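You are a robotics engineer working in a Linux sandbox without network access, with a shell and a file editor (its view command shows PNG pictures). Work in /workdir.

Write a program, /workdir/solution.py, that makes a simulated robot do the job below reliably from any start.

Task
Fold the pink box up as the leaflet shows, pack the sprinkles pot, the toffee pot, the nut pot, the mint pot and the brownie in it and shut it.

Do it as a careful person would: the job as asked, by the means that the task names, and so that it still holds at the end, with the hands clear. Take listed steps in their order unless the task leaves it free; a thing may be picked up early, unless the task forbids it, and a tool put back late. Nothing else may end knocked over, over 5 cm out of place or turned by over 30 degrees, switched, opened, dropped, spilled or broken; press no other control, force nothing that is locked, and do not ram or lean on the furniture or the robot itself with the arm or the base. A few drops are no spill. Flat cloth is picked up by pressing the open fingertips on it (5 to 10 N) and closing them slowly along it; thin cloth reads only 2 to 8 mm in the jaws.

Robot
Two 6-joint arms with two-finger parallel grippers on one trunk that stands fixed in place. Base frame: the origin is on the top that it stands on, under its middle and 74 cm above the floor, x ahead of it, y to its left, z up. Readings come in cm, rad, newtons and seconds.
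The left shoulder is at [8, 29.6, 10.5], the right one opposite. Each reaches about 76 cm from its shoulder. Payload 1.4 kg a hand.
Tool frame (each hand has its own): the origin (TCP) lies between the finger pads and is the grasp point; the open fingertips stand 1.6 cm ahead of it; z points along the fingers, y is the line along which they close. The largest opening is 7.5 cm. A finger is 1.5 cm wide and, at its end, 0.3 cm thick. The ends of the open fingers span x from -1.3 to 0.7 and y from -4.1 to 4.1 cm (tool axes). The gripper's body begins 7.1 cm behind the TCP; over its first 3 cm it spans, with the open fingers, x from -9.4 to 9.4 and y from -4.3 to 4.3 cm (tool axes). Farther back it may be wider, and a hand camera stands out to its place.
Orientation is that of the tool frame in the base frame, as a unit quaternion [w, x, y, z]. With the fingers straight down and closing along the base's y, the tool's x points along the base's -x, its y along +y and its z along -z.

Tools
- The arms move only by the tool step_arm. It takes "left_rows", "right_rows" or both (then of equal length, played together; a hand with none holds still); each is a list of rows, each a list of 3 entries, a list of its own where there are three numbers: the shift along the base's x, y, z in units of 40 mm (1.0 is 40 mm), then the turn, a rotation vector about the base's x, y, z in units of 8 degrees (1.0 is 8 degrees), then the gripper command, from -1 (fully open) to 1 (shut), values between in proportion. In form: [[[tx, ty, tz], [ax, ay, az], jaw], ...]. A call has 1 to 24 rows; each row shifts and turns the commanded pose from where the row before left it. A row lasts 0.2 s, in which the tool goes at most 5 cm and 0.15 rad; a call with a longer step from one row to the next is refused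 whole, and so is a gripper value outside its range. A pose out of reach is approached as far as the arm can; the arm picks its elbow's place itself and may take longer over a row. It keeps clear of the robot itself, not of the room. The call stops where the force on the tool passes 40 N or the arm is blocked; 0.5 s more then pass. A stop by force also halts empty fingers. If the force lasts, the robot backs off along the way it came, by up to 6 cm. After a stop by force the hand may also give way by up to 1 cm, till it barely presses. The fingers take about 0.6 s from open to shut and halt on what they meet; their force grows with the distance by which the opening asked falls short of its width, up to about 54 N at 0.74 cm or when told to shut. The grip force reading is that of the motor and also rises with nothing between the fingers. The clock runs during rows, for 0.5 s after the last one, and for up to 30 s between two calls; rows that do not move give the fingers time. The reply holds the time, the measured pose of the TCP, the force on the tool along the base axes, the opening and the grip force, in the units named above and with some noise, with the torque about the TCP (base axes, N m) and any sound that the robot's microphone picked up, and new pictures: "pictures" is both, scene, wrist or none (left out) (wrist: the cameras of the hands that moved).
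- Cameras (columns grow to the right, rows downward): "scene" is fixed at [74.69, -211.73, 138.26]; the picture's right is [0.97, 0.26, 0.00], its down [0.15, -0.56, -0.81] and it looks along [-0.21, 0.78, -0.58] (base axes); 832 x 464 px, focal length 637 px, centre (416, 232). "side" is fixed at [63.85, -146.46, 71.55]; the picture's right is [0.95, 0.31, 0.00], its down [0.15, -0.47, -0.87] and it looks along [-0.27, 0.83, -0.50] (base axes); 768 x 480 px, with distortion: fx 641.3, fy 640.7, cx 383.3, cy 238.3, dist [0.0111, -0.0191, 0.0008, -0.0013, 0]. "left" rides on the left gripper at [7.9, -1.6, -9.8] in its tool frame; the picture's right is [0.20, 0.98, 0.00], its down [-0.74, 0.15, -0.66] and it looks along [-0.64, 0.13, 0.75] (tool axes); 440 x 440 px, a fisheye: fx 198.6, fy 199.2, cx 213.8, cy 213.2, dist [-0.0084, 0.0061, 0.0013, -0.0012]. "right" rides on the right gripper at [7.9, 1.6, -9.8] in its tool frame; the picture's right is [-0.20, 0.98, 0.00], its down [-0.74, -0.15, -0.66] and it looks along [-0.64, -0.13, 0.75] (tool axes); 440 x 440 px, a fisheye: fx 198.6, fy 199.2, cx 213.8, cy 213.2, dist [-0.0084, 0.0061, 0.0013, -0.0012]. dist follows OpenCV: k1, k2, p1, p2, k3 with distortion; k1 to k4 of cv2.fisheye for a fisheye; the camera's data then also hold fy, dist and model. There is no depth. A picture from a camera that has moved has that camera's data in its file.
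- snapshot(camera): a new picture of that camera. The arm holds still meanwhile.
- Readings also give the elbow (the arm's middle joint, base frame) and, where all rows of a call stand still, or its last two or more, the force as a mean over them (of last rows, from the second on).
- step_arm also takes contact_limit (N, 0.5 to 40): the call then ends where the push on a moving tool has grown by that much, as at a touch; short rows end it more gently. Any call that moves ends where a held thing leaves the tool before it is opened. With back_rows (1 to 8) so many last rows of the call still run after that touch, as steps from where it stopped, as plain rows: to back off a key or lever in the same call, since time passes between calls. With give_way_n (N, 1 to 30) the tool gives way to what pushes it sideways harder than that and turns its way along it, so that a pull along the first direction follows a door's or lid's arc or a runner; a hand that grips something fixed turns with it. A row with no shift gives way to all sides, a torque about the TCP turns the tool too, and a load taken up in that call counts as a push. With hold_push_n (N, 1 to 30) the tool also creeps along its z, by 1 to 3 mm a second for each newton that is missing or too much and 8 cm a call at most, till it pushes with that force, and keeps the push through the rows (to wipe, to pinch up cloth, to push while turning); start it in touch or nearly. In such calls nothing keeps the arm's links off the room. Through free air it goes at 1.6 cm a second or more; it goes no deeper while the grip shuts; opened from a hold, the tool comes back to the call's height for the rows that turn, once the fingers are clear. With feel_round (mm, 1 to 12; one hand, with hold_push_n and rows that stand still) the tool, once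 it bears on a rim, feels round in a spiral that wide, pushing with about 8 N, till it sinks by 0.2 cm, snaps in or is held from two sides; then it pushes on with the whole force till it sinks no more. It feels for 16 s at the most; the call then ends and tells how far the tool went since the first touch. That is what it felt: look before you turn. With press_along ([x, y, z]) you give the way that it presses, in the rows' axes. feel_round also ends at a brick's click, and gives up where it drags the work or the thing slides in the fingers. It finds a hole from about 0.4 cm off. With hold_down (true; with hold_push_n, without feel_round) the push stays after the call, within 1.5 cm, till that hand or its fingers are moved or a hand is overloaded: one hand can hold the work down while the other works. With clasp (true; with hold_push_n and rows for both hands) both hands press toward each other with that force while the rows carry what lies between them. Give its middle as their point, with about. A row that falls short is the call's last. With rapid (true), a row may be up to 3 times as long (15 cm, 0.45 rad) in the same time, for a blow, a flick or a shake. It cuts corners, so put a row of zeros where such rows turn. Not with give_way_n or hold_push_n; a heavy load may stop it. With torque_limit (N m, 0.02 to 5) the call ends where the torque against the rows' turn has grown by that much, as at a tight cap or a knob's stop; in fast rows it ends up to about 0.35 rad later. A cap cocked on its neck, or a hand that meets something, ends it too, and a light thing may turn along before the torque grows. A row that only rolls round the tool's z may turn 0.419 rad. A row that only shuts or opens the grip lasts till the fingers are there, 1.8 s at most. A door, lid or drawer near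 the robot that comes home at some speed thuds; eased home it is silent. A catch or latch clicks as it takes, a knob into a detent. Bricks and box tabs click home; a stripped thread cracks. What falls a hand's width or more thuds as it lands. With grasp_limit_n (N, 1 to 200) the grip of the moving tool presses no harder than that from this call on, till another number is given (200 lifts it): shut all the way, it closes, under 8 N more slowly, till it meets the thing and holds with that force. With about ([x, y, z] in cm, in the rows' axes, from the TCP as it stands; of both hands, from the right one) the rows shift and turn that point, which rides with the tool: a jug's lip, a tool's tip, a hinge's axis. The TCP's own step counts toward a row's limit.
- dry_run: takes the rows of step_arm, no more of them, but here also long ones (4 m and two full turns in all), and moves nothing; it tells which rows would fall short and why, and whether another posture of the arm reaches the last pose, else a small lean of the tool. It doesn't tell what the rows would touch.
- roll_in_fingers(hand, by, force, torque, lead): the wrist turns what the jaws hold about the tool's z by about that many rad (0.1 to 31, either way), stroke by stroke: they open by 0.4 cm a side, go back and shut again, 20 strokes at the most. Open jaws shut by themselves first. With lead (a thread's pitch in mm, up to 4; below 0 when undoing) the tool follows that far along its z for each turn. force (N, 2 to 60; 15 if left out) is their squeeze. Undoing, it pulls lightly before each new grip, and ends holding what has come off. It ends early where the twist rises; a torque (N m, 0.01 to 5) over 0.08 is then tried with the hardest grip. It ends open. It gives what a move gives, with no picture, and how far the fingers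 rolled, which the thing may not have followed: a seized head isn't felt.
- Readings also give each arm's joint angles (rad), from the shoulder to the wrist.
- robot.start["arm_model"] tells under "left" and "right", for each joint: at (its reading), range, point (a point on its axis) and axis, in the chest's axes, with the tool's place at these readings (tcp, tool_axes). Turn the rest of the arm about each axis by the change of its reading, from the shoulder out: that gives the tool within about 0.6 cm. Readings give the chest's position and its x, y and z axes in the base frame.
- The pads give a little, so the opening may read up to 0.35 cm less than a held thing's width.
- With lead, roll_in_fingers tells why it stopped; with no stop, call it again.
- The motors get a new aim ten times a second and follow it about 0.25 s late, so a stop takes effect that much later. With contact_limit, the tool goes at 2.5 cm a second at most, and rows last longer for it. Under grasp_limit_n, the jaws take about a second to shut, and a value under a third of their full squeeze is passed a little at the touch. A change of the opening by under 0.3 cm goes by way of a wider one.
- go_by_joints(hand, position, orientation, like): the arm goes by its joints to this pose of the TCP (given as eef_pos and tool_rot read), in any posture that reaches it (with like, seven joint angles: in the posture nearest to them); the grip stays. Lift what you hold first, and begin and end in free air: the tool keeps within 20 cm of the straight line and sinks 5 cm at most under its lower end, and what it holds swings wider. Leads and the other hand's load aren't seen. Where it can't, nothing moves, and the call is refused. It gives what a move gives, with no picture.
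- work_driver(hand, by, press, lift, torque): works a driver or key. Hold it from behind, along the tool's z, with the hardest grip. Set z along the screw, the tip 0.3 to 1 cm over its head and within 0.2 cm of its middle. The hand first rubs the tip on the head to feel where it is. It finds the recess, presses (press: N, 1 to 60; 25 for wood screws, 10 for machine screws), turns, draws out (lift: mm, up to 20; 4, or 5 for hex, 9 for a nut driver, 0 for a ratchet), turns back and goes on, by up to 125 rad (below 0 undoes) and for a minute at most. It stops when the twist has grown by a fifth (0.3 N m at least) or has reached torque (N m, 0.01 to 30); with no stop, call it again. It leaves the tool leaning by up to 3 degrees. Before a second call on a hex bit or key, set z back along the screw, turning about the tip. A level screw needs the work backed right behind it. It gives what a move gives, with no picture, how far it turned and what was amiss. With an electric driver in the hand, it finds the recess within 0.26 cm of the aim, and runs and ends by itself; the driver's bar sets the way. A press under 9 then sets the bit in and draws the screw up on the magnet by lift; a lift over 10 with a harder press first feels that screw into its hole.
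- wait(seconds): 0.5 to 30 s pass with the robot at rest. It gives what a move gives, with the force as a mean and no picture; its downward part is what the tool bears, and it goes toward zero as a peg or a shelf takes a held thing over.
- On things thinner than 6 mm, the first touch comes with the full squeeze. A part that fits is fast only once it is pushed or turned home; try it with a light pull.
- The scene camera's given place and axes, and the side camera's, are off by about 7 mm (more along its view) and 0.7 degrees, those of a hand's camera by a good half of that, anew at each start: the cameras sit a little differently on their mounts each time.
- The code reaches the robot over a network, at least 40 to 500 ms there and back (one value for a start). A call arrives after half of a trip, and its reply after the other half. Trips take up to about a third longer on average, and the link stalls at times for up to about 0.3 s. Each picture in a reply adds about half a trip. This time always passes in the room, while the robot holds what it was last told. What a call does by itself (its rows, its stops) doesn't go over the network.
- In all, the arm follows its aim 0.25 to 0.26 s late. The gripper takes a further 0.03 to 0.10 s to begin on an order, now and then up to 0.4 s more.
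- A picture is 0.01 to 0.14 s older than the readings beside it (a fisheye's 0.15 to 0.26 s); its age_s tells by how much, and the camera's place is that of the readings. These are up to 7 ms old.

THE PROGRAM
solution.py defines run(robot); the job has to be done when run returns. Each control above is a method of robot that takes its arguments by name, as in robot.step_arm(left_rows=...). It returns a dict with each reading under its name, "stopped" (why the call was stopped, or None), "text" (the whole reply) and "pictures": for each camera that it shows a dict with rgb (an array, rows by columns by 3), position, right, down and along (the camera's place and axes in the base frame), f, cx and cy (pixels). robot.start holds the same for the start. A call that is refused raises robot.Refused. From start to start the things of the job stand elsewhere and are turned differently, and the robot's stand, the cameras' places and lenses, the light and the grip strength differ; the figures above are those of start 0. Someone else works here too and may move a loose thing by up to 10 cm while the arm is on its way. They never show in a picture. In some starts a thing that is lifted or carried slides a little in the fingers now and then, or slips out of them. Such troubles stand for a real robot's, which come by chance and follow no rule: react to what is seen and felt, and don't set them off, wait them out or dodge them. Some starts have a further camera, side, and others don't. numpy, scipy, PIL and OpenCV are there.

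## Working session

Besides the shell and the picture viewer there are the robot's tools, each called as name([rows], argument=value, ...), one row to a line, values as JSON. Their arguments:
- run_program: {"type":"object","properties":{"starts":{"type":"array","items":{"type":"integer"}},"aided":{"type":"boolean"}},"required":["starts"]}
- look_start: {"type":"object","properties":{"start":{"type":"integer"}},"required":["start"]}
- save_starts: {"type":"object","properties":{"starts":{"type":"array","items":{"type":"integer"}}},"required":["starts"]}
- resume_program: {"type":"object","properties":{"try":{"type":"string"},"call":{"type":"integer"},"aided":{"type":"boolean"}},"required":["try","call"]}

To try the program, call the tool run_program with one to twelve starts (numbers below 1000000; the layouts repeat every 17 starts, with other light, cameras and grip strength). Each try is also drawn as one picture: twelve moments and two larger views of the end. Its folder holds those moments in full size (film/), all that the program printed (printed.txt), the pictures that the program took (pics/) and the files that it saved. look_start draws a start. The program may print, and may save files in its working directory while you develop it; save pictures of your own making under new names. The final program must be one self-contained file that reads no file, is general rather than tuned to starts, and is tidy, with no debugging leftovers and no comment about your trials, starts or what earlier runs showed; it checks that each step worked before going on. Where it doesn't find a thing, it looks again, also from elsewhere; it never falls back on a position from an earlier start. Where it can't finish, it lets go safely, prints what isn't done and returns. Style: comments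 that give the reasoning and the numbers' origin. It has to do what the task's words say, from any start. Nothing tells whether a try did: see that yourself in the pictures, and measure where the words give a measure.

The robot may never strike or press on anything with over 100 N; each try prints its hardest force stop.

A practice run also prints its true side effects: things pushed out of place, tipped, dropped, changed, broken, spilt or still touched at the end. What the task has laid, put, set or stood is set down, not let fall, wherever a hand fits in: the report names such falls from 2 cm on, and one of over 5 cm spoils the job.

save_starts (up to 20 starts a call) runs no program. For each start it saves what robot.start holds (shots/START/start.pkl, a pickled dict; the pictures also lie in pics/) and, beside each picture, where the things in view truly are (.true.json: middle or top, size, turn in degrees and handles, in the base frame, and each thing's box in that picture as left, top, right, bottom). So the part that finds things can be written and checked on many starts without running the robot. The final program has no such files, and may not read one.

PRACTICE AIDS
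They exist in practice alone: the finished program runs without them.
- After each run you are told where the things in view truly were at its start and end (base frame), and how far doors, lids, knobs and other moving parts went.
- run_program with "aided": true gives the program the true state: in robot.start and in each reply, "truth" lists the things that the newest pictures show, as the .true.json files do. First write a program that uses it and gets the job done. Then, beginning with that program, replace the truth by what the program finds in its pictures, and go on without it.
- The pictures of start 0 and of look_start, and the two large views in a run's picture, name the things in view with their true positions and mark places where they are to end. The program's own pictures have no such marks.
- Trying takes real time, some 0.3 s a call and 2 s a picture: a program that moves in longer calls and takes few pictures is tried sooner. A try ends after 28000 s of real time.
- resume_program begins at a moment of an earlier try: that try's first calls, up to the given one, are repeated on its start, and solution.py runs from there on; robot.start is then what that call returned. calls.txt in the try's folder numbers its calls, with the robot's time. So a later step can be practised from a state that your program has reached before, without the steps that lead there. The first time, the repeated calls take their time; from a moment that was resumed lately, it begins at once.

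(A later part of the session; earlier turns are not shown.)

```bash
cd /workdir && cat src/20_hand.py
```

```text
# ---------------------------------------------------------------- one hand
TIP = 1.6
MIRROR = np.diag([1.0, -1.0, 1.0])
# State of the calibration: 6 joint offsets, 3 sags, camera mount (3 turns, 3 shifts), box x, y, yaw, its creases.
JOINTS, SAG, TURN, SHIFT, BOX, FOLDS = slice(0, 6), slice(6, 9), slice(9, 12), slice(12, 15), slice(15, 18), slice(18, None)
STATE = 18 + len(CREASES)


# The hand's outermost points in tool axes: open fingertips, body, camera.
HULL = np.array([(x, y, z) for y in (-4.3, 4.3) for x, z in ((0, 1.7), (-9.4, -7.1), (-4, -7.1), (2, -7.1))] + [(10, y, -9) for y in (-1, 4)])
BODY = HULL[HULL[:, 2] < 0]
# More points on the hand, about 4 cm apart: between the fingers, on the body and round the wrist.
SKIN = np.vstack([HULL, [(x, y, z) for y in (-4.3, 0, 4.3) for x, z in ((0, 1.7), (-4, -3), (1, -3), (-9.4, -7.1), (-6, -7.1), (2, -7.1), (-9.4, -10))],
                  [(6, 1.6, -9)], [(x, y, z) for x in (-8.4, -4.4, -0.4) for y in (-4, 0, 4) for z in (-13, -16.6, -20)]])


def off_hand(P, p, R):
    """How far points are from the hand's body, wrist, camera and shut fingers."""
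    q = (P - p) @ R; d = TIP - q[:, 2]
    blocks = (((-3.7, 0, -8.5), (5.7, 4.3, 1.7)), ((-4.4, 0, -15), (4, 4, 5)), ((8.5, 1.6, -10.5), (1.5, 1.5, 1.5)))
    fingers = np.max([0.84 * (-q[:, 0] - 0.7 - 0.65 * d), q[:, 0] - 1.4, np.abs(q[:, 1]) - 0.5 - 0.2 * d, -d, d - 8.7], 0)
    return np.min([fingers] + [(np.abs(q - middle) - half).max(1) for middle, half in blocks], 0)


def lowest(p, R):
    return p[2] + (HULL @ R[2]).min()


def table(s, n):
    """A point so far along the table's edge, and away from it, from the robot's middle."""
    return np.array([s + n, n - s, 0]) / math.sqrt(2)


def hover(p, R, over):
    """This pose raised till the hand is so high over the table; tilted outward where the wrist's stop calls for it."""
    tried = []
    for tilt in range(0, 64, 4):
        Q = rot(np.cross(outward(p), Z), tilt) @ R
        q = p + Z * max(0, over - lowest(p, Q)); tried.append((margin(q, Q) - 0.001 * tilt, q, Q))
        if margin(q, Q) > 0.05: return q, Q
    return max(tried, key=lambda t: t[0])[1:]


def mirrored(name):
    return name[:-1] + {'L': 'R', 'R': 'L'}.get(name[-1], name[-1])


class Hand:
    """Moves one arm in true coordinates, and learns from the box how these differ from the readings."""
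    def __init__(s, robot, name):
        s.robot, s.name = robot, name
        s.M = MIRROR if name == 'left' else np.eye(3)
        s.x = np.zeros(STATE); s.x[SAG] = np.radians([0.14, 0.27, 0.55])
        s.P = np.diag(np.r_[np.radians([1.0, 2, 2, 2.5, 2.5, 3]), np.radians([0.06, 0.12, 0.3]), np.radians([0.5] * 3), [0.4] * 3, 2, 2, 0.1, [0.002] * len(CREASES)] ** 2)
        s.read(robot.start); s.sync(); s.gap = s.opening; s.clicks = 0; s.adrift = False
        # The leaflet's foot, its axes and half its width; until it is seen, all the room that it may take.
        s.leaflet = s.M @ table(35, 15), s.M @ rot(Z, -45), 30

    def read(s, reply):
        s.reply = reply; w, *v = reply[s.name + '_tool_rot']
        s.read_p = s.M @ np.array(reply[s.name + '_eef_pos'], float)
        s.read_R = s.M @ Rotation.from_quat([*v, w]).as_matrix() @ s.M
        s.force = s.M @ np.array(reply[s.name + '_wrist_force'], float)
        s.opening, s.squeeze = reply[s.name + '_opening'], reply[s.name + '_grip_force']; s.body = spheres(*s.pose())

    def picture(s, pic):
        if s.name == 'right': return pic
        pic = dict(pic, rgb=np.ascontiguousarray(pic['rgb'][:, ::-1]), cx=pic['rgb'].shape[1] - 1 - pic['cx'])
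        for key, sign in (('position', 1), ('right', -1), ('down', 1), ('along', 1)): pic[key] = sign * MIRROR @ pic[key]
        if pic.get('model') == 'radial': pic['dist'] = np.array(pic['dist']) * [1, 1, 1, -1, 1]
        return pic

    @staticmethod
    def levers(p, R):
        _, axes, at = joints(p, R)
        masses = ((1.2, (at[1] + at[2]) / 2, 1), (1.0, (at[2] + at[3]) / 2, 2), (0.6, at[4], 3), (0.9, p - 12 * R[:, 2], 3))
        out = np.cross(axes[1], Z)
        return axes, at, np.array([sum(0.0981 * m * ((c - at[j]) @ out) for m, c, last in masses if j <= last) for j in (1, 2, 3)])

    def bent(s, p, R, sign):
        """Reading -> truth (sign 1), truth -> reading (sign -1)."""
        axes, at, torque = s.levers(p, R); d = s.x[JOINTS].copy(); d[1:4] += s.x[SAG] * torque
        for j in range(5, -1, -1):
            H = exp(sign * d[j] * axes[j]); p, R = at[j] + H @ (p - at[j]), H @ R
        return p, R

    def pose(s): return s.bent(s.read_p, s.read_R, 1)

    def sync(s):
        s.cmd = s.read_p, s.read_R; s.bias = np.zeros(6); s.adrift = True

    def anchor(s):
        """Rows go on from the robot's last aim, which is known only roughly after a stop. A move by joints names it outright."""
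        x, y, z, w = Rotation.from_matrix(s.M @ s.cmd[1] @ s.M).as_quat().tolist()
        try:
            s.read(s.robot.go_by_joints(hand=s.name, position=(s.M @ s.cmd[0]).tolist(), orientation=[w, x, y, z], like=s.reply[s.name + '_joint angles']))
        except s.robot.Refused as e:
            print('REFUSED', e); return
        s.adrift = False; SHOW(s)

    def off_leaflet(s, P):
        """How far points are from the leaflet, which is 27 cm high and leans back by 27 degrees."""
        foot, axes, half = s.leaflet; along, back, up = np.moveaxis((P - foot) @ axes, -1, 0)
        return np.max([np.abs(along) - half, up - 27, 0.45 * up - 0.89 * back], 0)

    def off_other(s, p, R):
        """How far this arm, at this pose, is from the other arm as it stands, and its links from the leaflet, which they may pass closer."""
        a, b = spheres(p, R), s.other.body; links = a[a[:, 3] > 3]
        arms = np.linalg.norm(a[:, None, :3] - b[:, :3] @ MIRROR, axis=2) - a[:, 3:] - b[:, 3]
        return min(arms.min(), (s.off_leaflet(links[:, :3]) - links[:, 3]).min() + 2)

    def aim(s): return s.bent(*s.cmd, 1)

    def move(s, way, speed=3.0, turn=7.0, rest=0, picture=False, trimmed=False, may_stop=False, **options):
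        """Through the poses (place, axes, gap; None: as before) at cm and degrees a row. Returns why it stopped."""
        last, steps = (*s.aim(), s.gap), [(*s.cmd, s.gap)]; asked = []
        if way and not trimmed: s.bias = np.zeros(6)
        for p, R, g in way:
            pose = last[0] if p is None else p + s.bias[:3], last[1] if R is None else exp(s.bias[3:]) @ R, last[2] if g is None else g
            # The robot refuses a row of over 5 cm or 8.6 degrees, and ends the call at one out of reach.
            for q, Q, gap in steps_to(last, pose, speed, turn):
                steps += steps_to(steps[-1], (*within_reach(*s.bent(q, Q, -1)), gap), 4.9, 8.5); asked.append((*s.bent(q, Q, -1), gap))
            last = pose
        steps = steps[1:] + steps[-1:] * rest
        CHECK(s, asked)
        while steps:
            part, steps, rows = steps[:24], steps[24:], []
            for p, R, g in part:
                turned = log(s.M @ R @ s.cmd[1].T @ s.M)
                # The jaws make a change of under 0.3 cm by way of a wider opening, which would let go.
                if abs(g - s.gap) < 0.33 and 0 < g < 7.4: g = s.gap
                rows.append([(s.M @ (p - s.cmd[0]) / 4).tolist(), (np.degrees(turned) / 8).tolist(), float(np.clip(1 - g / 3.75, -1, 1))])
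                s.cmd, s.gap = (p, R), g
            s.read(s.robot.step_arm(**{s.name + '_rows': rows}, pictures='wrist' if picture and not steps else 'none', **options))
            s.clicks += s.reply['text'].count('click')
            why = s.reply['stopped'] or ('out of reach' if 'out of reach' in s.reply['text'] else None)
            if why:
                s.sync(); break
        if way or why: SHOW(s)
        if why and not may_stop: raise Stopped(why)
        return why

    def go(s, p=None, R=None, gap=None, **options): return s.move([(p, R, gap)], **options)

    def grip(s, limit):
        """Shut the jaws, and wait till they bear on something: under a low limit they close slowly."""
        s.press([(None, None, 0)], rest=2, grasp_limit_n=limit)
        for _ in range(5):
            if s.squeeze > 0.5 * min(limit, 50): break
            s.move([], rest=2, may_stop=True)

    def note_lag(s):
        q, Q = s.pose(); a, A = s.aim(); s.bias = np.r_[a - q, log(A @ Q.T)]

    def trim(s, p, R, **options):
        """In free air: take out what the joints' friction left of the way."""
        s.note_lag()
        return s.go(p, R, rest=1, trimmed=True, **options)

    def press(s, way, **options):
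        """A move against card that is not gripped: the robot may take its sliding for a lost load, and stop."""
        bias = s.bias
        for pose in way:
            for last in (False, False, True):
                s.bias = bias; why = s.go(*pose, trimmed=True, may_stop=not last, **options)
                if not why: break
                if 'left the tool' not in why: raise Stopped(why)

    def track(s, way, most=26.0, **options):
        """Push something that gives: each step asks for as much more as the soft arm fell short at the last one."""
        for pose in way:
            s.note_lag(); s.press([pose], **{'speed': 2.0, 'turn': 8.0, **options}); TIPS(s, pose)
            if np.linalg.norm(s.force) > most: raise Stopped('the card does not give')

    def settle(s, p, R, gap=None, within=0.13, **options):
        why = s.go(p, R, gap, **options)
        for _ in range(3):
            if why or np.linalg.norm(s.pose()[0] - p) < within: break
            why = s.trim(p, R)
        return why

    def descend(s, p, R, heights, gap=None):
        """Down to this pose in stages. The joints' friction then acts one way only, and each stage makes up for the last one's error.
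        Returns whether the way was free; friction alone reads up to 8 N."""
        s.go(*hover(p + heights[0] * Z, R, -9), gap, speed=2)
        for z in heights[1:]:
            if s.force[2] > 9: return False
            s.note_lag(); s.go(*hover(p + z * Z, R, -9), speed=1.5, trimmed=True)
        return s.pose()[0][2] < p[2] + 0.9

    def travel(s, p, R, gap=None, over=9.0, clear=3.0, again=2, **options):
        """Up, across by the joints (which keeps them off their stops), and down to this pose."""
        card = s.card(); card = card[card[:, 2] > 1.5]
        def high(q, Q):
            """Also so far clear over any card within 4 cm of the hand."""
            q, Q = hover(q, Q, over); P = q + SKIN @ Q.T
            lack = (card[:, 2] + clear - P[:, 2:]) * (np.linalg.norm(P[:, None, :2] - card[:, :2], axis=2) < 4)
            return hover(q, Q, lowest(q, Q) + lack.max(initial=0))
        a, b = high(*s.pose()), high(p, R)
        if s.adrift and not s.go(*a, may_stop=True): s.anchor()
        qa, qb = joints(*a)[0], joints(*b)[0]
        n = max(1, math.ceil(np.abs((qb - qa) * [1.4, 1, 1, 1, 1, 1]).max() / 0.13))
        across = [high(*forward(qa + (qb - qa) * t)) for t in np.arange(1, n + 1) / n]
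        across = [(q + outward(q) * max(0, 10.5 - foot_room(q, Q)), Q) for q, Q in across]
        for q, Q in across[:-1]:
            while s.off_leaflet(q + HULL @ Q.T).min() < 4 and foot_room(q, Q) > 12: q -= outward(q)
        why = s.move([(*a, None)] + [(*q, gap) for q in across] + [(p, R, gap)], **{'speed': 4.0, 'turn': 8.0, 'may_stop': True, **options})
        # Where one row fell short, the rest of the way is planned anew from there.
        if why == 'out of reach' and again: s.travel(p, R, gap, over, clear, again - 1, **options)
        elif why: raise Stopped(why)

    def withdraw(s, back, up=0.0, gap=None, **options):
        """Back along the fingers, and up."""
        p, R = s.pose(); p1 = p - back * R[:, 2]
        return s.move([(*hover(q, R, -9), gap) for q in (p1, p1 + up / 2 * Z, p1 + up * Z)[back == 0:3 if up else 1]], **options)

    def draw_in(s, toward=None):
        """Fold the arm to 25 cm from its shoulder, where it can swing past the leaflet; then swing it to this bearing."""
        turns = [joints(*s.pose())[0][0]] + ([] if toward is None else [math.radians(toward)])
        poses = [forward([b, -0.37, 1.94, 1.07, math.pi / 2, 0]) for b in turns]; over = 9
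        def room(p, R): return s.off_leaflet(p + HULL @ R.T).min()
        while room(*hover(*poses[0], over)) < 3: over += 2
        for pose in poses: s.travel(*hover(*pose, over), 7.5, over=over, grasp_limit_n=200)

    # ---- the box frame
    def box(s): return np.array([*s.x[BOX][:2], 0.0]), rot(Z, math.degrees(s.x[BOX][2]))

    def at(s, *q):
        c, B = s.box(); return c + B @ np.array(q, float).ravel()

    def dir(s, *v): return s.box()[1] @ np.array(v, float).ravel()

    def on(s, panel, p, R, box=None, **angles):
        """Where a pose given on the flat blank gets to with this panel, for the box's present or given place."""
        Rs, ts = placements({**s.angles, **angles}); k = NAMES.index(panel); c, B = box or s.box()
        return c + B @ (Rs[k] @ np.array(p, float) + ts[k]), B @ Rs[k] @ R

    def card(s, names=NAMES, **angles):
        c, B = s.box(); return c + card_points({**s.angles, **angles}, names) @ B.T

    def off_card(s):
        """A function that tells how far points are from the card that stands up, and from the room under it."""
        card = np.vstack([s.card() - z * Z for z in range(12)]); tree = cKDTree(card[card[:, 2] > 1].tolist() + [[0, 0, -99]])
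        return lambda P: tree.query(P, distance_upper_bound=3)[0] - CARD / 2

    def put(s, box):
        s.x[BOX] = *box[0][:2], math.radians(bearing(box[1][:, 0]))

    @property
    def angles(s): return dict(zip(CREASES, np.degrees(s.x[FOLDS])))

    def expect(s, spread=8.0, **angles):
        """These creases have been bent to about these angles."""
        for name, a in angles.items():
            i = 18 + CREASES.index(name); s.x[i] = math.radians(a)
            s.P[i, :] = s.P[:, i] = 0; s.P[i, i] = math.radians(spread) ** 2

    def hear(s, other):
        """Take over what the other hand knows of the box; in the mirrored world left and right change places."""
        s.x[BOX] = other.x[BOX] * [1, -1, -1] + [0, 0, math.pi]
        s.P[BOX, :] = s.P[:, BOX] = 0; s.loosen(1.5, 2.5)
        s.leaflet = MIRROR @ other.leaflet[0], MIRROR @ other.leaflet[1], other.leaflet[2]
        s.expect(1.5, **{mirrored(n): a for n, a in other.angles.items()})

    def loosen(s, cm, degrees):
        s.P[BOX, BOX] += np.diag([cm, cm, math.radians(degrees)]) ** 2

    # ---- seeing
    def view(s, fresh=True):
        if fresh: s.move([], rest=1, picture=True)
        pic = s.picture(s.reply['pictures'][s.name]); told = Camera(pic)
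        v = View(pic); v.opening = s.opening; v.read_pose = s.read_p, s.read_R
        v.mount = s.read_R.T @ (told.p - s.read_p), s.read_R.T @ told.R
        s.place(v)
        v.block(hand_outline(v))
        return v

    def place(s, v):
        v.tool_p, v.tool_R = s.bent(*v.read_pose, 1)
        v.p, v.R = v.tool_p + v.tool_R @ (v.mount[0] + s.x[SHIFT]), v.tool_R @ exp(s.x[TURN]) @ v.mount[1]

    def learn_mount(s, views):
        """The fingertips' place in the picture tells how the camera sits on its mount."""
        for side in (-1, 1):
            for _ in range(2):
                found = []
                for v in views:
                    tip = APEX * [1, side, 1] + [0, side * v.opening / 2, 0]
                    def pixel(x): return v.lens((tip - v.mount[0] - x[SHIFT]) @ exp(x[TURN]) @ v.mount[1])
                    a = find_apex(v, pixel(s.x))
                    if a is not None: found.append(a - pixel(s.x))
            if not found: continue
            H = np.stack([(pixel(s.x + 1e-4 * e) - pixel(s.x)) / 1e-4 for e in np.eye(STATE)], 1)
            K = s.P @ H.T @ np.linalg.inv(H @ s.P @ H.T + 0.7 ** 2 * np.eye(2))
            s.x = s.x + K @ np.median(found, 0); s.P = s.P - K @ H @ s.P

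    def fit(s, v):
        """Lay the box on this picture, and learn from it. The box stands on the table and the hand is free."""
        s.place(v); c, B = s.box(); axes, at, torque = s.levers(v.tool_p, v.tool_R)
        H = np.zeros((6, STATE)); H[:, JOINTS] = np.vstack([axes.T, np.cross(axes, v.p - at).T])
        H[:, SAG] = H[:, 1:4] * torque; H[:3, TURN] = H[3:, SHIFT] = v.tool_R
        H[3:5, 15:17] = -np.eye(2); H[:, 17] = -np.r_[Z, np.cross(Z, v.p - c)]
        H = np.vstack([B.T @ H[:3], B.T @ H[3:], np.eye(STATE)[FOLDS]])
        # What the model leaves out acts mostly as play in the wrist.
        play = H[:, 3:6] * math.radians(0.2)
        C = H @ s.P @ H.T + play @ play.T + np.diag([math.radians(0.1) ** 2] * 3 + [0.06 ** 2] * 3 + [math.radians(0.2) ** 2] * len(CREASES))
        f = fit_card(v, B.T @ v.R, B.T @ (v.p - c), s.angles, C)
        if f is None: return None
        K = s.P @ H.T @ np.linalg.inv(C)
        s.x = s.x + K @ f['x']; s.P = s.P - K @ (C - f['cov']) @ K.T; s.P = (s.P + s.P.T) / 2
        return f

    def study(s, views, moved=(1.0, 2.0), **unsure):
        """Fit the views after something has moved. unsure: crease -> angles that it may have, the likeliest first."""
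        s.loosen(*moved); x, P = s.x.copy(), s.P.copy()
        def attempt(guess):
            s.x, s.P = x.copy(), P.copy(); s.expect(**guess)
            fits = [s.fit(v) for v in views]
            return sum(f['score'] for f in fits if f), guess, s.x, s.P, fits
        top = attempt({name: guesses[0] for name, guesses in unsure.items()})
        for name, guesses in unsure.items():
            for a in guesses[1:]:
                other = attempt({**top[1], name: a})
                # A guess that merely hides the panel gets no marks against it, and must not win by that.
                i = 18 + CREASES.index(name)
                if other[0] > top[0] + 4 and s.P[i, i] < math.radians(4) ** 2: top = other
        _, _, s.x, s.P, fits = top
        FIT(s, views, fits, unsure)
        return fits
```

```bash
cd /workdir && cat src/40_lid.py src/26_start.py src/25_find.py src/27_things.py
```

```text
# ---------------------------------------------------------------- the lid
def far_place(h):
    """Where the lid is worked and the box is packed: far out, with the lid toward the shoulder."""
    return place(78, -11 - 0.9 * crowding(h), 48)


def tilt_back(box, degrees):
    """Steps that stand the tray up on its back wall by so much, and put it down again."""
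    # With the crease off the table only the lid's end bears on it, and the pads can hold the small torque.
    up = [tipped(box, 9.15, -a) for a in np.linspace(0, degrees, 10)]
    up = [(c + min(1.2, 0.4 * k) * Z, B) for k, (c, B) in enumerate(up)]
    return [up[1:], up[-2::-1]]


def fold_edge(h, name):
    """Clamp a wing or the flap while the lid stands off the table, take the lid down and fold it over."""
    at, axis = axis_of(name); out = np.cross(Z, axis); flat = dict(back=0, lid=0)
    first, tops = (max(40, h.angles['back'] + h.angles['lid'] + 20), (124,)) if name == 'flap' else (32, (140, 130, 120))
    def pose(grip, a): return h.on('lid', *astride(name, *grip, a, a, CARD), **flat)
    def path(top, *grip):
        crease = at + grip[0] * axis
        lift = h.on('lid', crease, np.eye(3))[0] - h.at(crease)
        q, Q = pose(grip, first); normal = h.dir(rot(axis, first) @ Z)
        edge = h.on(name, crease + WIDTH[name[:4]] * out - CARD / 2 * Z, Q)[0]
        start = q + lift; start = start + normal * ((edge - start) @ normal - 0.6 + gap / 2) + 0.3 * Q[:, 2]
        return [(start - 4 * Q[:, 2], Q), (start, Q), (q + lift, Q)] + [pose(grip, a) for a in np.linspace(first + 25, top, 8)]
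    gap = 4.5; spots = (0, 3, -3) if name == 'flap' else (24 * axis[1], 22 * axis[1], 26 * axis[1])
    grips = [(top, along, pitch, cam) for top in tops for along in spots for pitch in (0, 15, -15, 25, -25, 33, -33, 40, -40) for cam in (1, -1)]
    others = h.card([n for n in ('flap', 'wingL', 'wingR') if n != name], **flat)
    grip = grips[best(h, [path(*g) for g in grips], others)]; top = grip[0]; print('plan', grip)
    before, start, shut, *way = path(*grip)
    h.travel(*before, gap, over=9, grasp_limit_n=200); h.settle(before[0] + before[1][:, 2], before[1], within=0.2)
    h.go(*start, speed=1.5, trimmed=True)
    h.move([((start[0] + shut[0]) / 2, start[1], 2.2), (*shut, 0)], speed=0.5, rest=2, grasp_limit_n=40, trimmed=True)
    h.move([(*w, 0) for w in way], turn=6, trimmed=True); PEEK(h)
    h.move([(*w, 0) for w in way[-2:0:-1]], turn=6, trimmed=True)
    h.go(None, None, 3, grasp_limit_n=200, trimmed=True); h.withdraw(6, 4)


# ---------------------------------------------------------------- packing
# The brownie stands in the middle, corners toward the walls; round it each pot is over 1 cm from it and from the wings' and the flap's way.
SEATS = {'brownie': ((0, 0.8),), 'pot': ((4.2, -3.7), (-4.2, -3.7), (4.2, 5.0), (-4.2, 5.0))}


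def in_box(h, thing):
    c, B = h.box(); return (B.T @ (thing.p - c))[:2]


def seated(h, thing, seats):
    """Whether a thing stands on one of these seats and out of the lid's way: the flap swings in to y = -7.3 and the wings to x = 7.8."""
    x, y = in_box(h, thing)
    return abs(x) < 5.5 and y > -5.0 and any(math.dist((x, y), seat) < 2.3 for seat in SEATS[thing.kind] if seat in seats)


def take_stock(h):
    """Where the five things are: in the box, or else on the table."""
    views = look(h, 0, 12); things = spot(h, views, h.at(0, 0, 0), 9, KIT); print('   stock', [(t.kind, in_box(h, t), round(t.score, 2)) for t in things])
    return things if len(things) == 5 else survey(h, views)[0]


def pack(h, things, served):
    """Set the things on their seats, till a look into the box shows all of them there.
    served: the seats on which the hand has set something down. What has only fallen into the box is taken up again."""
    def free_seat():
        # The seat with the most room round it; of free ones, the first.
        pots = [in_box(h, o) for o in things if o is not thing and o.kind == 'pot']
        return max(SEATS[thing.kind], key=lambda seat: min([6.5] + [math.dist(seat, p) for p in pots]))
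    for failures in range(6):
        # What lies in the box comes first, as it may be in the way.
        for thing in sorted((t for t in things if not seated(h, t, served)), key=lambda t: (not floor_at(h, t.p), t.kind == 'pot', np.linalg.norm(in_box(h, t)))):
            seat = free_seat(); served.discard(seat); turn = bearing(h.dir(1, 1, 0)) if thing.kind == 'brownie' else None
            if not attempt(h, move_thing, thing, things, lambda: (h.at(*seat, 0), turn), failures, 9.5): break
            served.add(seat)
        things = take_stock(h)
        if all(seated(h, t, served) for t in things): return
    raise GiveUp('the things cannot all be packed')


# ---------------------------------------------------------------- shutting the lid
CLOSE = place(47.3, -3.5, 33)


def behind_lid(g, up, off=0.0):
    """The shut fingers against the outside of the lid, which stands at this angle to the table. At first its end rests on their back."""
    lid = max(min(10, (up - 18) / 3), up - 90)
    reach, pitch = np.interp(up, (12, 30, 90, 120, 170), (14.8, 14.2, 10, 9, 9.5)), np.interp(up, (30, 55, 130, 170), (33, 22, 22, 38))
    point, A = g.on('lid', (np.interp(up, (30, 90), (-5.5, -3)), 14.28 + reach, -off), np.eye(3), back=up - lid, lid=lid)
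    ahead = rot(Z, np.interp(up, (50, 120), (-20, -8))) @ outward(point)
    R = frame(rot(np.cross(Z, ahead), pitch) @ ahead, -Z) @ rot(Z, 90)
    rim = (FINGERS - TIP * Z) @ R.T @ A
    return point - rim[rim[:, 1] + reach < 17.3, 2].max() * A[:, 2] - TIP * R[:, 2], R, 0


def astride_front(h, depth, gap, lean):
    """The jaws astride the front wall, the inner finger's tip so far below its top; with a gap to spare, they stand evenly round it."""
    t = math.radians(lean); spare = max(0, gap * math.cos(t) - 0.97 - depth * math.tan(t))
    return across(h, -8.33 + depth * math.tan(t) + spare / 2, 5.45 - depth, gap, lean, pitch=24)


def shut(h, start):
    """The other hand pushes the lid over from this angle, while this one holds the box and then makes a ramp that leads the flap in."""
    g = h.other; g.expect(back=h.angles['back'], lid=h.angles['lid'])
    p, R, _ = behind_lid(g, start, 0.5); g.travel(p - 4 * R[:, 2], R, 0, grasp_limit_n=200)
    h.study([glance(h, -2, -11, 11, 60)], (0.5, 1))
    q, Q, gap = astride_front(h, 2.2, 3.2, 0); h.travel(q + 5 * Z, Q, gap, grasp_limit_n=200)
    if not h.descend(q, Q, (3.2, 1.5, 0)): raise Stopped('the jaws do not get astride the front wall')
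    h.go(None, None, 0, rest=2, grasp_limit_n=35, trimmed=True); PEEK(h)
    q, Q = h.pose(); c, B = h.box(); h.put((c + B[:, 1] * ((q - c) @ B[:, 1] + 8.81), B))
    g.read(h.reply); g.settle(p - 3 * R[:, 2], R, within=0.2); g.go(p, R, speed=1.2, trimmed=True)
    g.move([behind_lid(g, up) for up in (*np.linspace(start, 40, 5), *range(50, 111, 10), 118)], speed=1.2, turn=4, trimmed=True); PEEK(h)
    h.read(g.reply); h.go(None, None, 1.5, grasp_limit_n=200, trimmed=True)
    h.track([astride_front(h, *w) for w in ((1.0, 1.5, 0), (0.7, 1.5, 12), (0.5, 1.5, 22), (0.5, 1.5, 26))], speed=0.6, turn=4); PEEK(h)
    g.read(h.reply); g.press([behind_lid(g, up) for up in (130, 140)], speed=1.2, turn=4)
    g.track([behind_lid(g, up) for up in (150, 155, 160, 165, 170, 173)], most=15, speed=0.6); PEEK(h)
    h.read(g.reply); h.withdraw(5, 2)
    g.track([behind_lid(g, up) for up in (177, 180, 183, 186)], speed=0.6); PEEK(h)
    p, R = g.pose(); g.go(p + 1.5 * Z, R, speed=0.3); g.go(p + 5 * Z, R, speed=1)
    g.draw_in()


def is_shut(h):
    """An open lid stands too steep to be seen from above, but it leaves the things in sight."""
    view = glance(h, -2, -11, 11, 60)
    if len(spot(h, [view], h.at(0, 0, 0), 9, KIT)) > 1:
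        h.expect(5, back=42, lid=45)
        return False
    look(h, 0, 13, (1.5, 3), lid=(90, 75), back=(88,))
    return h.angles['back'] + h.angles['lid'] > 175

def find_blank(robot):
    """Find the blank in the scene camera's picture, then in the hand's; it is also the pattern that the arm is calibrated on."""
    scene = robot.start['pictures']['scene']; middle = pink_middle(View(scene))
    h = Hand(robot, 'right' if middle[1] < 0 else 'left'); far = View(h.picture(scene))
    h.other = Hand(robot, 'left' if h.name == 'right' else 'right'); h.other.other = h
    h.put(pink_places([far], {}, (h.M @ middle - 8 * Y, np.eye(3)), 12, 180)[0])
    toward = float(np.clip(bearing(h.at(0, -6, 0) - SHOULDER), -45, 15))
    views = [overhead(h, r, toward + b, *rest) for r, b, *rest in ROUND[:2]]
    h.learn_mount(views)
    for v in views: h.place(v)
    h.put(pink_places(views + [far], {}, h.box(), 9, 180)[0]); h.study(views, (1, 0))
    for r, b, *rest in ROUND[2:]:
        views.append(overhead(h, r, toward + b, *rest)); locate(h, views[-1:], (0, 0))
    h.learn_mount(views)
    # On the scale from blue to yellow the card is as grey as paper, so it tells the picture's colour cast.
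    h.grey = np.median(np.concatenate([v.yellow[pink_mask(v) > 0] for v in views]))
    return h


# ---------------------------------------------------------------- finding the blank
def pink_mask(view):
    """+1 on the card, -1 elsewhere, 0 where the hand hides the view. log(R B / G^2) is 0.35 on the card and -0.1 on wood, whatever the light."""
    return (np.where(view.rose > 0.12, 1, -1) * view.open).astype(np.float32)


def ground(centre, half, step, z=0.0):
    """A square grid of points at this height."""
    a = np.arange(-half, half + 1e-6, step)
    return np.stack(np.broadcast_arrays(centre[0] + a[:, None], centre[1] + a[None], z), -1)


def pink_middle(view):
    """The middle of the largest pink patch round the robot; the leaflet's drawings are far smaller than the blank."""
    P = ground((10, 0), 70, 1.0)
    n, _, stats, middles = cv2.connectedComponentsWithStats((sample(pink_mask(view), view.project(P)) > 0).astype(np.uint8))
    if n < 2 or stats[1:, 4].max() < 200: return None
    col, row = middles[1 + np.argmax(stats[1:, 4])]
    return P[round(row), round(col)]


def pink_places(views, angles, box, cm, degrees):
    """The places round this one where the card's faces cover the most pink, the best first."""
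    xy = ground((0, 8), 28, 2.0)[..., :2].reshape(-1, 2); k = panel_at(xy); xy, k = xy[k >= 0], k[k >= 0]
    Rs, ts = placements(angles); faces = np.einsum('nij,nj->ni', Rs[k][:, :, :2], xy) + ts[k]
    middle = faces.mean(0) * [1, 1, 0]; shifts = ground(box[0] + box[1] @ middle, cm, 1.5).reshape(-1, 3)
    masks, found = [pink_mask(v) for v in views], []
    for turn in np.arange(-degrees, degrees, 5.0):
        B = rot(Z, turn) @ box[1]; P = shifts[:, None] + (faces - middle) @ B.T
        score = sum((sample(m, v.project(P)) * ((P - v.p) @ v.R[:, 2] > 0)).sum(1) for v, m in zip(views, masks))
        found.append((score.max(), turn, (shifts[score.argmax()] - B @ middle, B)))
    found.sort(key=lambda f: -f[0]); kept = []
    for f in found:
        if all(abs(wrap(f[1] - other[1])) > 12 for other in kept): kept.append(f)
    return [f[2] for f in kept[:3]]


def overhead(h, far, toward, z, tilt=0.0, lean=0.0, roll=0.0):
    """A picture with the TCP so far from the shoulder at this bearing."""
    out = heading(toward); p = SHOULDER * [1, 1, 0] + far * out + z * Z
    h.travel(*hover(p, rot(out, lean) @ upright(p, tilt, roll), 4.5), 7.5, over=4.5, grasp_limit_n=200)
    return h.view()


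# Radius, bearing from the blank's front, height, tilt, lean and roll: each joint stands differently in some of them.
ROUND = ((26, 0, 14, 8, 0, 0), (29, 0, 18, 25, 0, 0), (34, 0, 8, 20, 0, 0), (27, 15, 7, 10, -25, 0), (29, 0, 8, 5, 0, 70),
         (28, -20, 7, 25, 25, 0), (29, 0, 7, 10, 0, -60), (21, 0, 6, -10, 0, 0))

# ---------------------------------------------------------------- finding the things to pack
HEIGHT, SIZE = {'pot': 2.7, 'brownie': 2.4}, {'pot': 4.6, 'brownie': 5.0}


class Thing:
    def __init__(s, kind, p, turn=0.0, score=0.0):
        s.kind, s.p, s.turn, s.score = kind, p * [1, 1, 0], turn, score

    def apart(s, other): return np.linalg.norm(s.p - other.p)

    def __repr__(s): return f'{s.kind}({.707*(s.p[0]-s.p[1]):.1f},{.707*(s.p[0]+s.p[1]):.1f},{s.turn:.0f}|{s.score:.2f})'


def outline(kind):
    """Points on the rim of a thing's white part, with their normals: a pot's round lid, or the 4.7 x 1.7 cm band on the brownie."""
    if kind == 'pot':
        normals = np.array([heading(a) for a in range(0, 360, 20)])
        return 2.3 * normals, normals
    rim = [((u, 0.85 * k, 0), k * Y) for u in (-1.8, -0.6, 0.6, 1.8) for k in (-1, 1)]
    rim += [((2.35 * k, v, 0), k * X) for v in (-0.3, 0.3) for k in (-1, 1)]
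    return np.array([r[0] for r in rim]), np.array([r[1] for r in rim])


def likeness(h, views, kind, centre, half, step, turns, blur):
    """For each turn, and each place of a grid: how much of that rim is whiter within than without (1: all of it)."""
    pad = int(4.5 / step); P = ground(centre, half + pad * step, step, HEIGHT[kind]); n = len(P) - 2 * pad
    total, weight = np.zeros((2, len(turns), n, n), np.float32); rim, normals = outline(kind)
    def shifted(points): return [np.s_[i:i + n, j:j + n] for i, j, _ in pad + np.round(points / step).astype(int)]
    def square(cm): return np.ones((int(cm / 2 / step) * 2 + 1,) * 2)
    for v in views:
        uv, d = v.project(P), P - v.p
        # A view counts by its pixels per cm, and no more from 5 on.
        sharp = np.clip(v.f[0] * -d[..., 2] / np.sum(d * d, -1) / 5, 0, 1) ** 2
        seen = (sample(v.open, uv) * sharp * (d @ v.R[:, 2] > 0)).astype(np.float32)
        r, g, b = np.moveaxis(np.log(sample(cv2.GaussianBlur(v.rgb.astype(np.float32), (0, 0), 0.6), uv) + 8), 2, 0)
        # Wood is poor in blue, and the card's pink is taken off. Closing over 0.7 cm wipes out the print.
        pink = np.maximum(r + b - 2 * g - 0.12, 0)
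        white, red = [cv2.morphologyEx(a, cv2.MORPH_CLOSE, square(0.7)) for a in (b - 2 * pink, r)]
        # Unlike the leaflet's drawings, a thing has mostly wood or card round it, and the brownie has dark sides.
        wood = ((r + g - 2 * b > h.grey + 0.15) | (pink > 0.05)).astype(np.float32)
        likely = np.minimum(1, sum(wood[a] for a in shifted(4.3 * outline('pot')[1])) / 9)
        if kind == 'brownie': likely *= np.clip(red - cv2.erode(np.where(seen > 0, red, 9), square(7)), 0, 1)[pad:-pad, pad:-pad]
        for k, turn in enumerate(turns):
            for pair in zip(rim - blur * normals, rim + blur * normals):
                a, b = shifted(pair @ rot(Z, turn).T); w = np.minimum(seen[a], seen[b])
                total[k] += w * likely * np.tanh((white[a] - white[b]) / 0.2); weight[k] += w
    P = P[pad:-pad, pad:-pad]
    off_the_feet = np.min([np.hypot(P[..., 0] - x, P[..., 1] - y) for x, y in ((0, 0), (6, 30), (6, -30))], 0) > 9
    return total / (weight + 0.04 * len(rim)) * off_the_feet * (h.off_leaflet(P * [1, 1, 0]) > 1.5), P


def spot(h, views, centre, half, most, least=0.72):
    """The things within so many cm of a place, the likeliest first; most: how many of each kind there may be."""
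    turns = {'pot': np.array([0]), 'brownie': np.arange(0, 180, 15)}; most = dict(most); found = []
    maps = {kind: likeness(h, views, kind, centre, half, 0.3, turns[kind], 0.5) for kind in most}
    while any(most.values()):
        kind = max((k for k in most if most[k]), key=lambda k: maps[k][0].max()); score, P = maps[kind]
        if score.max() < least: break
        k, i, j = np.unravel_index(score.argmax(), score.shape)
        near = turns[kind][k] + np.arange(-12, 13, 4 if kind == 'brownie' else 30)
        fine, Q = likeness(h, views, kind, P[i, j], 0.7, 0.07, near, 0.25); w = np.maximum(fine - fine.max() + 0.03, 0)
        found.append(Thing(kind, np.einsum('kij,ijc->c', w, Q) / w.sum(), w.sum((1, 2)) @ near / w.sum(), score.max())); most[kind] -= 1
        for other, _ in maps.values(): other[:, np.linalg.norm(P - P[i, j], axis=-1) < 4] = 0
    return found


def find_leaflet(h, views):
    """Lay the leaflet's foot and the lower part of its ends where paper borders on wood. It is 42 cm wide."""
    def on_board(along, up): return along, 0.5 * up, up
    us, ends = np.linspace(-20, 20, 15), [(k, z) for k in (-1, 1) for z in (1, 2, 3, 4, 5)]
    within = [on_board(u, z) for u in us for z in (0.5, 1.2)] + [on_board(20.2 * k, z) for k, z in ends]
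    without = [(u, -d, 0) for u in us for d in (0.5, 1.5)] + [on_board(21.6 * k, z) for k, z in ends]
    paper = [(np.where((v.yellow < h.grey + 0.18) & (v.rose < 0.12), 1, -1) * v.open).astype(np.float32) for v in views]
    foot, axes, _ = h.leaflet; sign = np.repeat([1, -1], len(within)); found = []
    feet = foot + np.array([(a, b, 0) for a in np.arange(-14, 14, 0.7) for b in np.arange(-2, 14, 0.7)]) @ axes.T
    for turn in range(-12, 13, 2):
        P = feet[:, None] + np.array(within + without) @ (rot(Z, turn) @ axes).T
        score = sum((sample(m, v.project(P)) * ((P - v.p) @ v.R[:, 2] > 0)) @ sign for v, m in zip(views, paper))
        found.append((score.max(), feet[score.argmax()], rot(Z, turn) @ axes))
    score, foot, axes = max(found, key=lambda f: f[0]); print('   leaflet', round(score), foot @ table(1, 0), foot @ table(0, 1), bearing(axes[:, 0]))
    if score > len(within): h.leaflet = foot, axes, 21.3


def bare(h, views, p, things):
    """Whether some view shows wood all over the room that a thing and the open jaws take here."""
    P = ground(p, 4.5, 0.5).reshape(-1, 3); P = P[np.linalg.norm(P - p, axis=1) < 4.6]; wood = np.zeros(len(P), bool)
    for v in views:
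        uv = v.project(P); seen = (sample(v.open, uv) > 0.99) & ((P - v.p) @ v.R[:, 2] > 0)
        wood |= seen & ((sample(v.yellow, uv) > h.grey + 0.18) | (sample(v.rose, uv) > 0.15))
    for t in things: wood |= np.linalg.norm(P - t.p, axis=1) < 6
    return wood.all()
```

```bash
cd /workdir && cat src/00_head.py; for s in 48 49; do echo "== $s"; awk '/saved roll/{f=1} f{print} /saved tray|ABORT/{if(f)exit}' runs/077_start$s/log.txt | grep -E "peek|bend|FAILED|roll_front:3[5-9]|stopped" | cut -c1-230 | head -70; done
```

```text
import math

import cv2
import numpy as np
from scipy.spatial import cKDTree
from scipy.spatial.transform import Rotation

X, Y, Z = np.eye(3)


class GiveUp(Exception):
    """A step cannot be done; the text says which."""


class Stopped(Exception):
    """A move has not got to its end."""


def unit(v):
    v = np.asarray(v, float)
    return v / np.linalg.norm(v)


def exp(v):
    """Rotation matrix of a rotation vector in radians."""
    return cv2.Rodrigues(np.asarray(v, float))[0]


def log(R):
    return Rotation.from_matrix(R).as_rotvec()


def rot(axis, degrees):
    return exp(unit(axis) * math.radians(degrees))


def frame(z, x):
    """Tool axes with the fingers along z and the camera as near to x as can be."""
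    z = unit(z)
    x = unit(x - z * (x @ z))
    return np.stack([x, np.cross(z, x), z], 1)


def heading(degrees):
    return np.array([math.cos(math.radians(degrees)), math.sin(math.radians(degrees)), 0.0])


def bearing(v):
    return math.degrees(math.atan2(v[1], v[0]))


def wrap(degrees, period=360):
    return (degrees + period / 2) % period - period / 2


# ---------------------------------------------------------------- the arm's geometry
# Lengths and ranges are those of robot.start["arm_model"] for the right arm.
# The left arm is its mirror image and is worked in a mirrored world.
SHOULDER = np.array([6.0, -30.0, 10.5])
UPPER_ARM, FOREARM, FOREARM_BEND, WRIST_LINK = 26.4, 25.224, 0.2402, 7.4
WRIST_TO_TCP = np.array([4.4, 0.0, 16.62])
JOINT_LOW = np.array([-2.583, -1.536, FOREARM_BEND + 0.2, -1.536, 0.035, -2.059])
JOINT_HIGH = np.array([3.019, 2.059, 3.054, 1.536, 3.107, 2.059])


def joints(p, R):
    """Joint angles for a tool pose, with each joint's axis and a point on it."""
    wrist = p - R @ WRIST_TO_TCP
    w = wrist - SHOULDER
    q1 = math.atan2(w[1], w[0])
    out, side = np.array([math.cos(q1), math.sin(q1), 0]), np.array([-math.sin(q1), math.cos(q1), 0])
    z = R[:, 2]
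    pitch = math.atan2(z @ out, z[2]) % (2 * math.pi)
    link = math.sin(pitch) * out + math.cos(pitch) * Z
    u, v = (w - WRIST_LINK * link) @ out - 2, (w - WRIST_LINK * link)[2]
    cos_elbow = (u * u + v * v - UPPER_ARM ** 2 - FOREARM ** 2) / (2 * UPPER_ARM * FOREARM)
    elbow = math.acos(min(1, max(-1, cos_elbow)))
    q2 = math.atan2(u, v) - math.atan2(FOREARM * math.sin(elbow), UPPER_ARM + FOREARM * math.cos(elbow))
    q3 = elbow + FOREARM_BEND
    x0 = math.cos(pitch) * out - math.sin(pitch) * Z
    y0 = np.cross(z, x0)
    q = np.array([q1, q2, q3, pitch - q2 - q3, math.acos(min(1, max(-1, z @ side))),
                  math.atan2(R[:, 0] @ y0, R[:, 0] @ x0)])
    p2 = SHOULDER + 2 * out
    p3 = p2 + UPPER_ARM * (math.sin(q2) * out + math.cos(q2) * Z)
    return q, np.array([Z, side, side, side, x0, z]), np.array([SHOULDER, p2, p3, wrist - WRIST_LINK * link, wrist, wrist])


def forward(q):
    """The tool pose for these joint angles."""
    out, side = heading(math.degrees(q[0])), heading(math.degrees(q[0]) + 90)
    def along(angle): return math.sin(angle) * out + math.cos(angle) * Z
    pitch = q[1] + q[2] + q[3]
    wrist = SHOULDER + 2 * out + UPPER_ARM * along(q[1]) + FOREARM * along(q[1] + q[2] - FOREARM_BEND) + WRIST_LINK * along(pitch)
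    z = math.sin(q[4]) * along(pitch) + math.cos(q[4]) * side
    R = exp(q[5] * z) @ frame(z, along(pitch + math.pi / 2))
    return wrist + R @ WRIST_TO_TCP, R


def outward(p):
    """The level direction from the shoulder to this point."""
    return unit((p - SHOULDER) * [1, 1, 0])


def radius(p):
    """How far this point is from the axis of the arm's first joint."""
    return math.hypot(*(p - SHOULDER)[:2])


def foot_room(p, R):
    """The same for the hand's camera."""
    return radius(p + R @ [7.9, 1.6, -9.8])


def margin(p, R):
    """How far (rad) the nearest joint is from its stop, or the hand's camera from the arm's own foot (15 cm count as 1)."""
    q = joints(p, R)[0]
    return min((q - JOINT_LOW).min(), (JOINT_HIGH - q).min(), (foot_room(p, R) - 9.5) / 15)


def spheres(p, R):
    """Balls (middle, radius) that cover the arm: upper arm, forearm, wrist link, wrist motor, hand, rail, camera, fingers."""
    _, axes, at = joints(p, R); wrist = at[4]
    rods = ((at[1], at[2], 3.8), (at[2], at[3], 3.8), (at[3], wrist - 4 * axes[4], 3.5), (wrist, wrist - 6 * axes[4], 3.5), (wrist, wrist + 8 * R[:, 2], 4),
            (p + R @ [-8, 0, -8.6], p + R @ [2, 0, -8.6], 3), (p + R @ [0, 0, -12], p + R @ [9, 1.6, -11], 2.5), (p + R @ [-2, 0, -7], p, 2.5))
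    return np.array([(*(a + (b - a) * t), r) for a, b, r in rods for t in np.linspace(0, 1, 2 + int(np.linalg.norm(b - a) / 3))])


def within_reach(p, R):
    """This pose, or the one next to it that the joints' stops allow."""
    q = joints(p, R)[0]; allowed = np.clip(q, JOINT_LOW + 0.03, JOINT_HIGH - 0.03)
    return (p, R) if (q == allowed).all() else forward(allowed)


def steps_to(a, b, cm, degrees):
    """Even steps from one pose (place, axes, gap) to another, none longer than given."""
    r = log(b[1] @ a[1].T); n = max(1, math.ceil(max(np.linalg.norm(b[0] - a[0]) / cm, math.degrees(np.linalg.norm(r)) / degrees) - 1e-6))
    return [(a[0] + (b[0] - a[0]) * t, exp(r * t) @ a[1], a[2] + (b[2] - a[2]) * t) for t in np.arange(1, n + 1) / n]


# N cm per rad, measured by pressing a fingertip on the table.
STIFFNESS = np.array([200.0, 300, 350, 18, 17, 8]) * 100


def loaded(p, R, force, point):
    """The pose to ask for, so that the soft joints stand at (p, R) while the tool presses with this force at this point."""
    _, axes, at = joints(p, R)
    give = np.cross(axes, point - at) @ force / STIFFNESS
    for j in range(5, -1, -1):
        H = exp(give[j] * axes[j])
        p, R = at[j] + H @ (p - at[j]), H @ R
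    return p, R
== 48
#287    peek BOX[23.0,-24.7,0.2] 45 tilt0 earBL=93 earBR=88 earFL=94 earFR=91 front=16 sideL=70 sideR=75
#296    peek BOX[23.0,-24.7,0.3] 45 tilt1 earBL=93 earBR=88 earFL=94 earFR=91 front=69 inner=6 sideR=76 top=7
#298    peek BOX[23.0,-24.8,0.2] 45 tilt0 earBL=93 earBR=88 earFL=94 earFR=91 front=70 inner=6 sideR=92 top=6
      bend 1
#301    peek BOX[23.0,-24.8,0.2] 45 tilt0 earBL=93 earBR=88 earFL=94 earFR=91 front=86 inner=5 sideR=92 top=6
      bend 18
#303    peek BOX[23.0,-24.8,0.2] 45 tilt0 earBL=93 earBR=88 earFL=94 earFR=91 front=91 inner=7 sideR=92 top=8
      bend 30
#305    peek BOX[23.0,-24.8,0.2] 45 tilt0 earBR=88 earFL=95 earFR=91 front=91 inner=13 sideL=70 sideR=92 top=15
      bend 44
#307    peek BOX[23.0,-24.8,0.2] 45 tilt0 earBR=88 earFL=99 earFR=91 front=91 inner=13 sideL=70 sideR=92 top=28
      bend 55
#309    peek BOX[23.0,-24.8,0.2] 45 tilt0 earBR=88 earFL=104 earFR=91 front=91 inner=13 sideL=71 sideR=92 top=41
      bend 65
#311    peek BOX[23.0,-24.8,0.2] 45 tilt0 earBR=88 earFL=110 earFR=91 front=91 inner=13 sideL=72 sideR=92 top=52
      bend 76
#313    peek BOX[23.0,-24.8,0.1] 45 tilt0 earBR=88 earFL=118 earFR=91 front=91 inner=13 sideL=77 sideR=92 top=63
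      bend 86
#315    peek BOX[23.0,-24.8,0.1] 45 tilt0 earBR=88 earFL=125 earFR=91 front=91 inner=22 sideL=83 sideR=92 top=66
      bend 92
#322    peek BOX[23.0,-24.8,0.1] 45 tilt0 earBR=88 earFL=115 earFR=91 front=91 inner=30 sideL=87 sideR=92 top=65
      bend 101
#324    peek BOX[23.0,-24.8,0.1] 45 tilt0 earBR=88 earFL=114 earFR=91 front=91 inner=41 sideL=92 sideR=92 top=66
#327    peek BOX[23.0,-24.8,0.2] 45 tilt0 earBR=88 earFL=112 earFR=91 front=90 inner=42 sideL=92 sideR=92 top=66
#329    peek BOX[23.1,-24.8,0.2] 45 tilt0 earBR=88 earFL=111 earFR=102 front=91 inner=51 sideL=92 sideR=91 top=60
#331    peek BOX[23.1,-24.8,0.2] 45 tilt0 earBR=88 earFL=108 earFR=106 front=91 inner=68 sideL=92 sideR=91 top=50
#332r roll_front:1333 t=646 box[-0.32 -7.5   4.46] err[0. 0. 0.] r[0. 0. 0.] F[-1. -0. -0.] o=3.46/3.41 g=2.5 stopped in row 1 (right hand): the force on the tool passed its limit at 40 N (the readings are from after the 
FAILED roll was stopped: stopped in row 1 (right hand): the force on the tool passed its limit at 40 N (the readings are from after the stop); the commanded pose is now the measured one
#333    peek BOX[23.0,-24.8,0.2] 45 tilt0 earBR=88 earFL=93 earFR=93 front=90 inner=76 sideL=87 sideR=87 top=63
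== 49
#343    peek BOX[23.4,-25.5,0.2] 44 tilt0 earBL=94 earBR=87 earFL=94 earFR=94 front=17 sideL=76 sideR=68
#352    peek BOX[23.4,-25.6,0.2] 44 tilt0 earBL=94 earBR=87 earFL=94 earFR=94 front=65 inner=7 sideR=68 top=8
#354    peek BOX[23.4,-25.6,0.2] 44 tilt0 earBL=94 earBR=87 earFL=94 earFR=94 front=66 inner=7 sideR=92 top=8
      bend 7
#357    peek BOX[23.4,-25.6,0.2] 44 tilt0 earBL=94 earBR=87 earFL=94 earFR=94 front=87 inner=6 sideR=92 top=7
      bend 22
#359    peek BOX[23.4,-25.6,0.2] 44 tilt0 earBR=87 earFL=94 earFR=94 front=91 inner=8 sideL=76 sideR=92 top=10
      bend 36
#361    peek BOX[23.4,-25.6,0.2] 44 tilt0 earBR=87 earFL=94 earFR=94 front=91 inner=13 sideL=76 sideR=92 top=20
      bend 47
#363    peek BOX[23.4,-25.6,0.2] 44 tilt0 earBR=87 earFL=97 earFR=94 front=91 inner=13 sideL=76 sideR=92 top=31
      bend 57
#365    peek BOX[23.4,-25.6,0.2] 44 tilt0 earBR=87 earFL=100 earFR=94 front=91 inner=13 sideL=76 sideR=92 top=42
      bend 67
#367    peek BOX[23.4,-25.6,0.1] 44 tilt0 earBR=87 earFL=105 earFR=94 front=91 inner=13 sideL=78 sideR=92 top=54
      bend 77
#369    peek BOX[23.4,-25.6,0.1] 44 tilt0 earBR=87 earFL=109 earFR=94 front=91 inner=14 sideL=81 sideR=92 top=64
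      bend 89
#371    peek BOX[23.4,-25.6,0.1] 44 tilt0 earBR=87 earFL=111 earFR=94 front=91 inner=27 sideL=86 sideR=92 top=66
      bend 94
#378    peek BOX[23.4,-25.6,0.1] 44 tilt0 earBR=87 earFL=102 earFR=94 front=91 inner=35 sideL=86 sideR=92 top=63
      bend 104
#380    peek BOX[23.4,-25.6,0.1] 44 tilt0 earBR=87 earFL=100 earFR=94 front=91 inner=48 sideL=88 sideR=92 top=64
#383    peek BOX[23.4,-25.6,0.2] 44 tilt0 earBR=87 earFL=100 earFR=94 front=90 inner=48 sideL=89 sideR=92 top=66
#385    peek BOX[23.4,-25.8,0.2] 44 tilt0 earBR=87 earFL=97 earFR=95 front=91 inner=46 sideL=88 sideR=87 top=69
#387    peek BOX[23.3,-25.7,0.2] 44 tilt0 earBR=87 earFL=94 earFR=94 front=91 inner=54 sideL=87 sideR=87 top=71
#389    peek BOX[23.2,-25.7,0.2] 44 tilt0 earBR=87 earFL=92 earFR=92 front=90 inner=59 sideL=88 sideR=88 top=82
#394    peek BOX[22.7,-25.0,0.2] 45 tilt0 earBR=86 earFL=90 earFR=90 front=90 inner=108 sideL=88 sideR=88 top=73
#397    peek BOX[22.7,-25.0,0.2] 45 tilt0 earBR=86 earFL=90 earFR=90 front=90 inner=108 sideL=88 sideR=88 top=73
#399    peek BOX[22.7,-25.0,0.2] 45 tilt0 earBR=86 earFL=90 earFR=90 front=90 inner=102 sideL=89 sideR=89 top=78
#401    peek BOX[22.3,-24.8,0.2] 45 tilt0 earBR=86 earFL=90 earFR=90 front=90 inner=99 sideL=89 sideR=89 top=82
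#403    peek BOX[22.8,-25.4,0.2] 45 tilt0 earBR=86 earFL=90 earFR=90 front=90 inner=100 sideL=89 sideR=89 top=81
#405    peek BOX[22.8,-25.4,0.2] 45 tilt0 earBR=86 earFL=90 earFR=90 front=90 inner=99 sideL=89 sideR=89 top=80
#408    peek BOX[22.8,-25.4,0.2] 45 tilt0 earBR=86 earFL=90 earFR=90 front=90 inner=99 sideL=89 sideR=89 top=80
```

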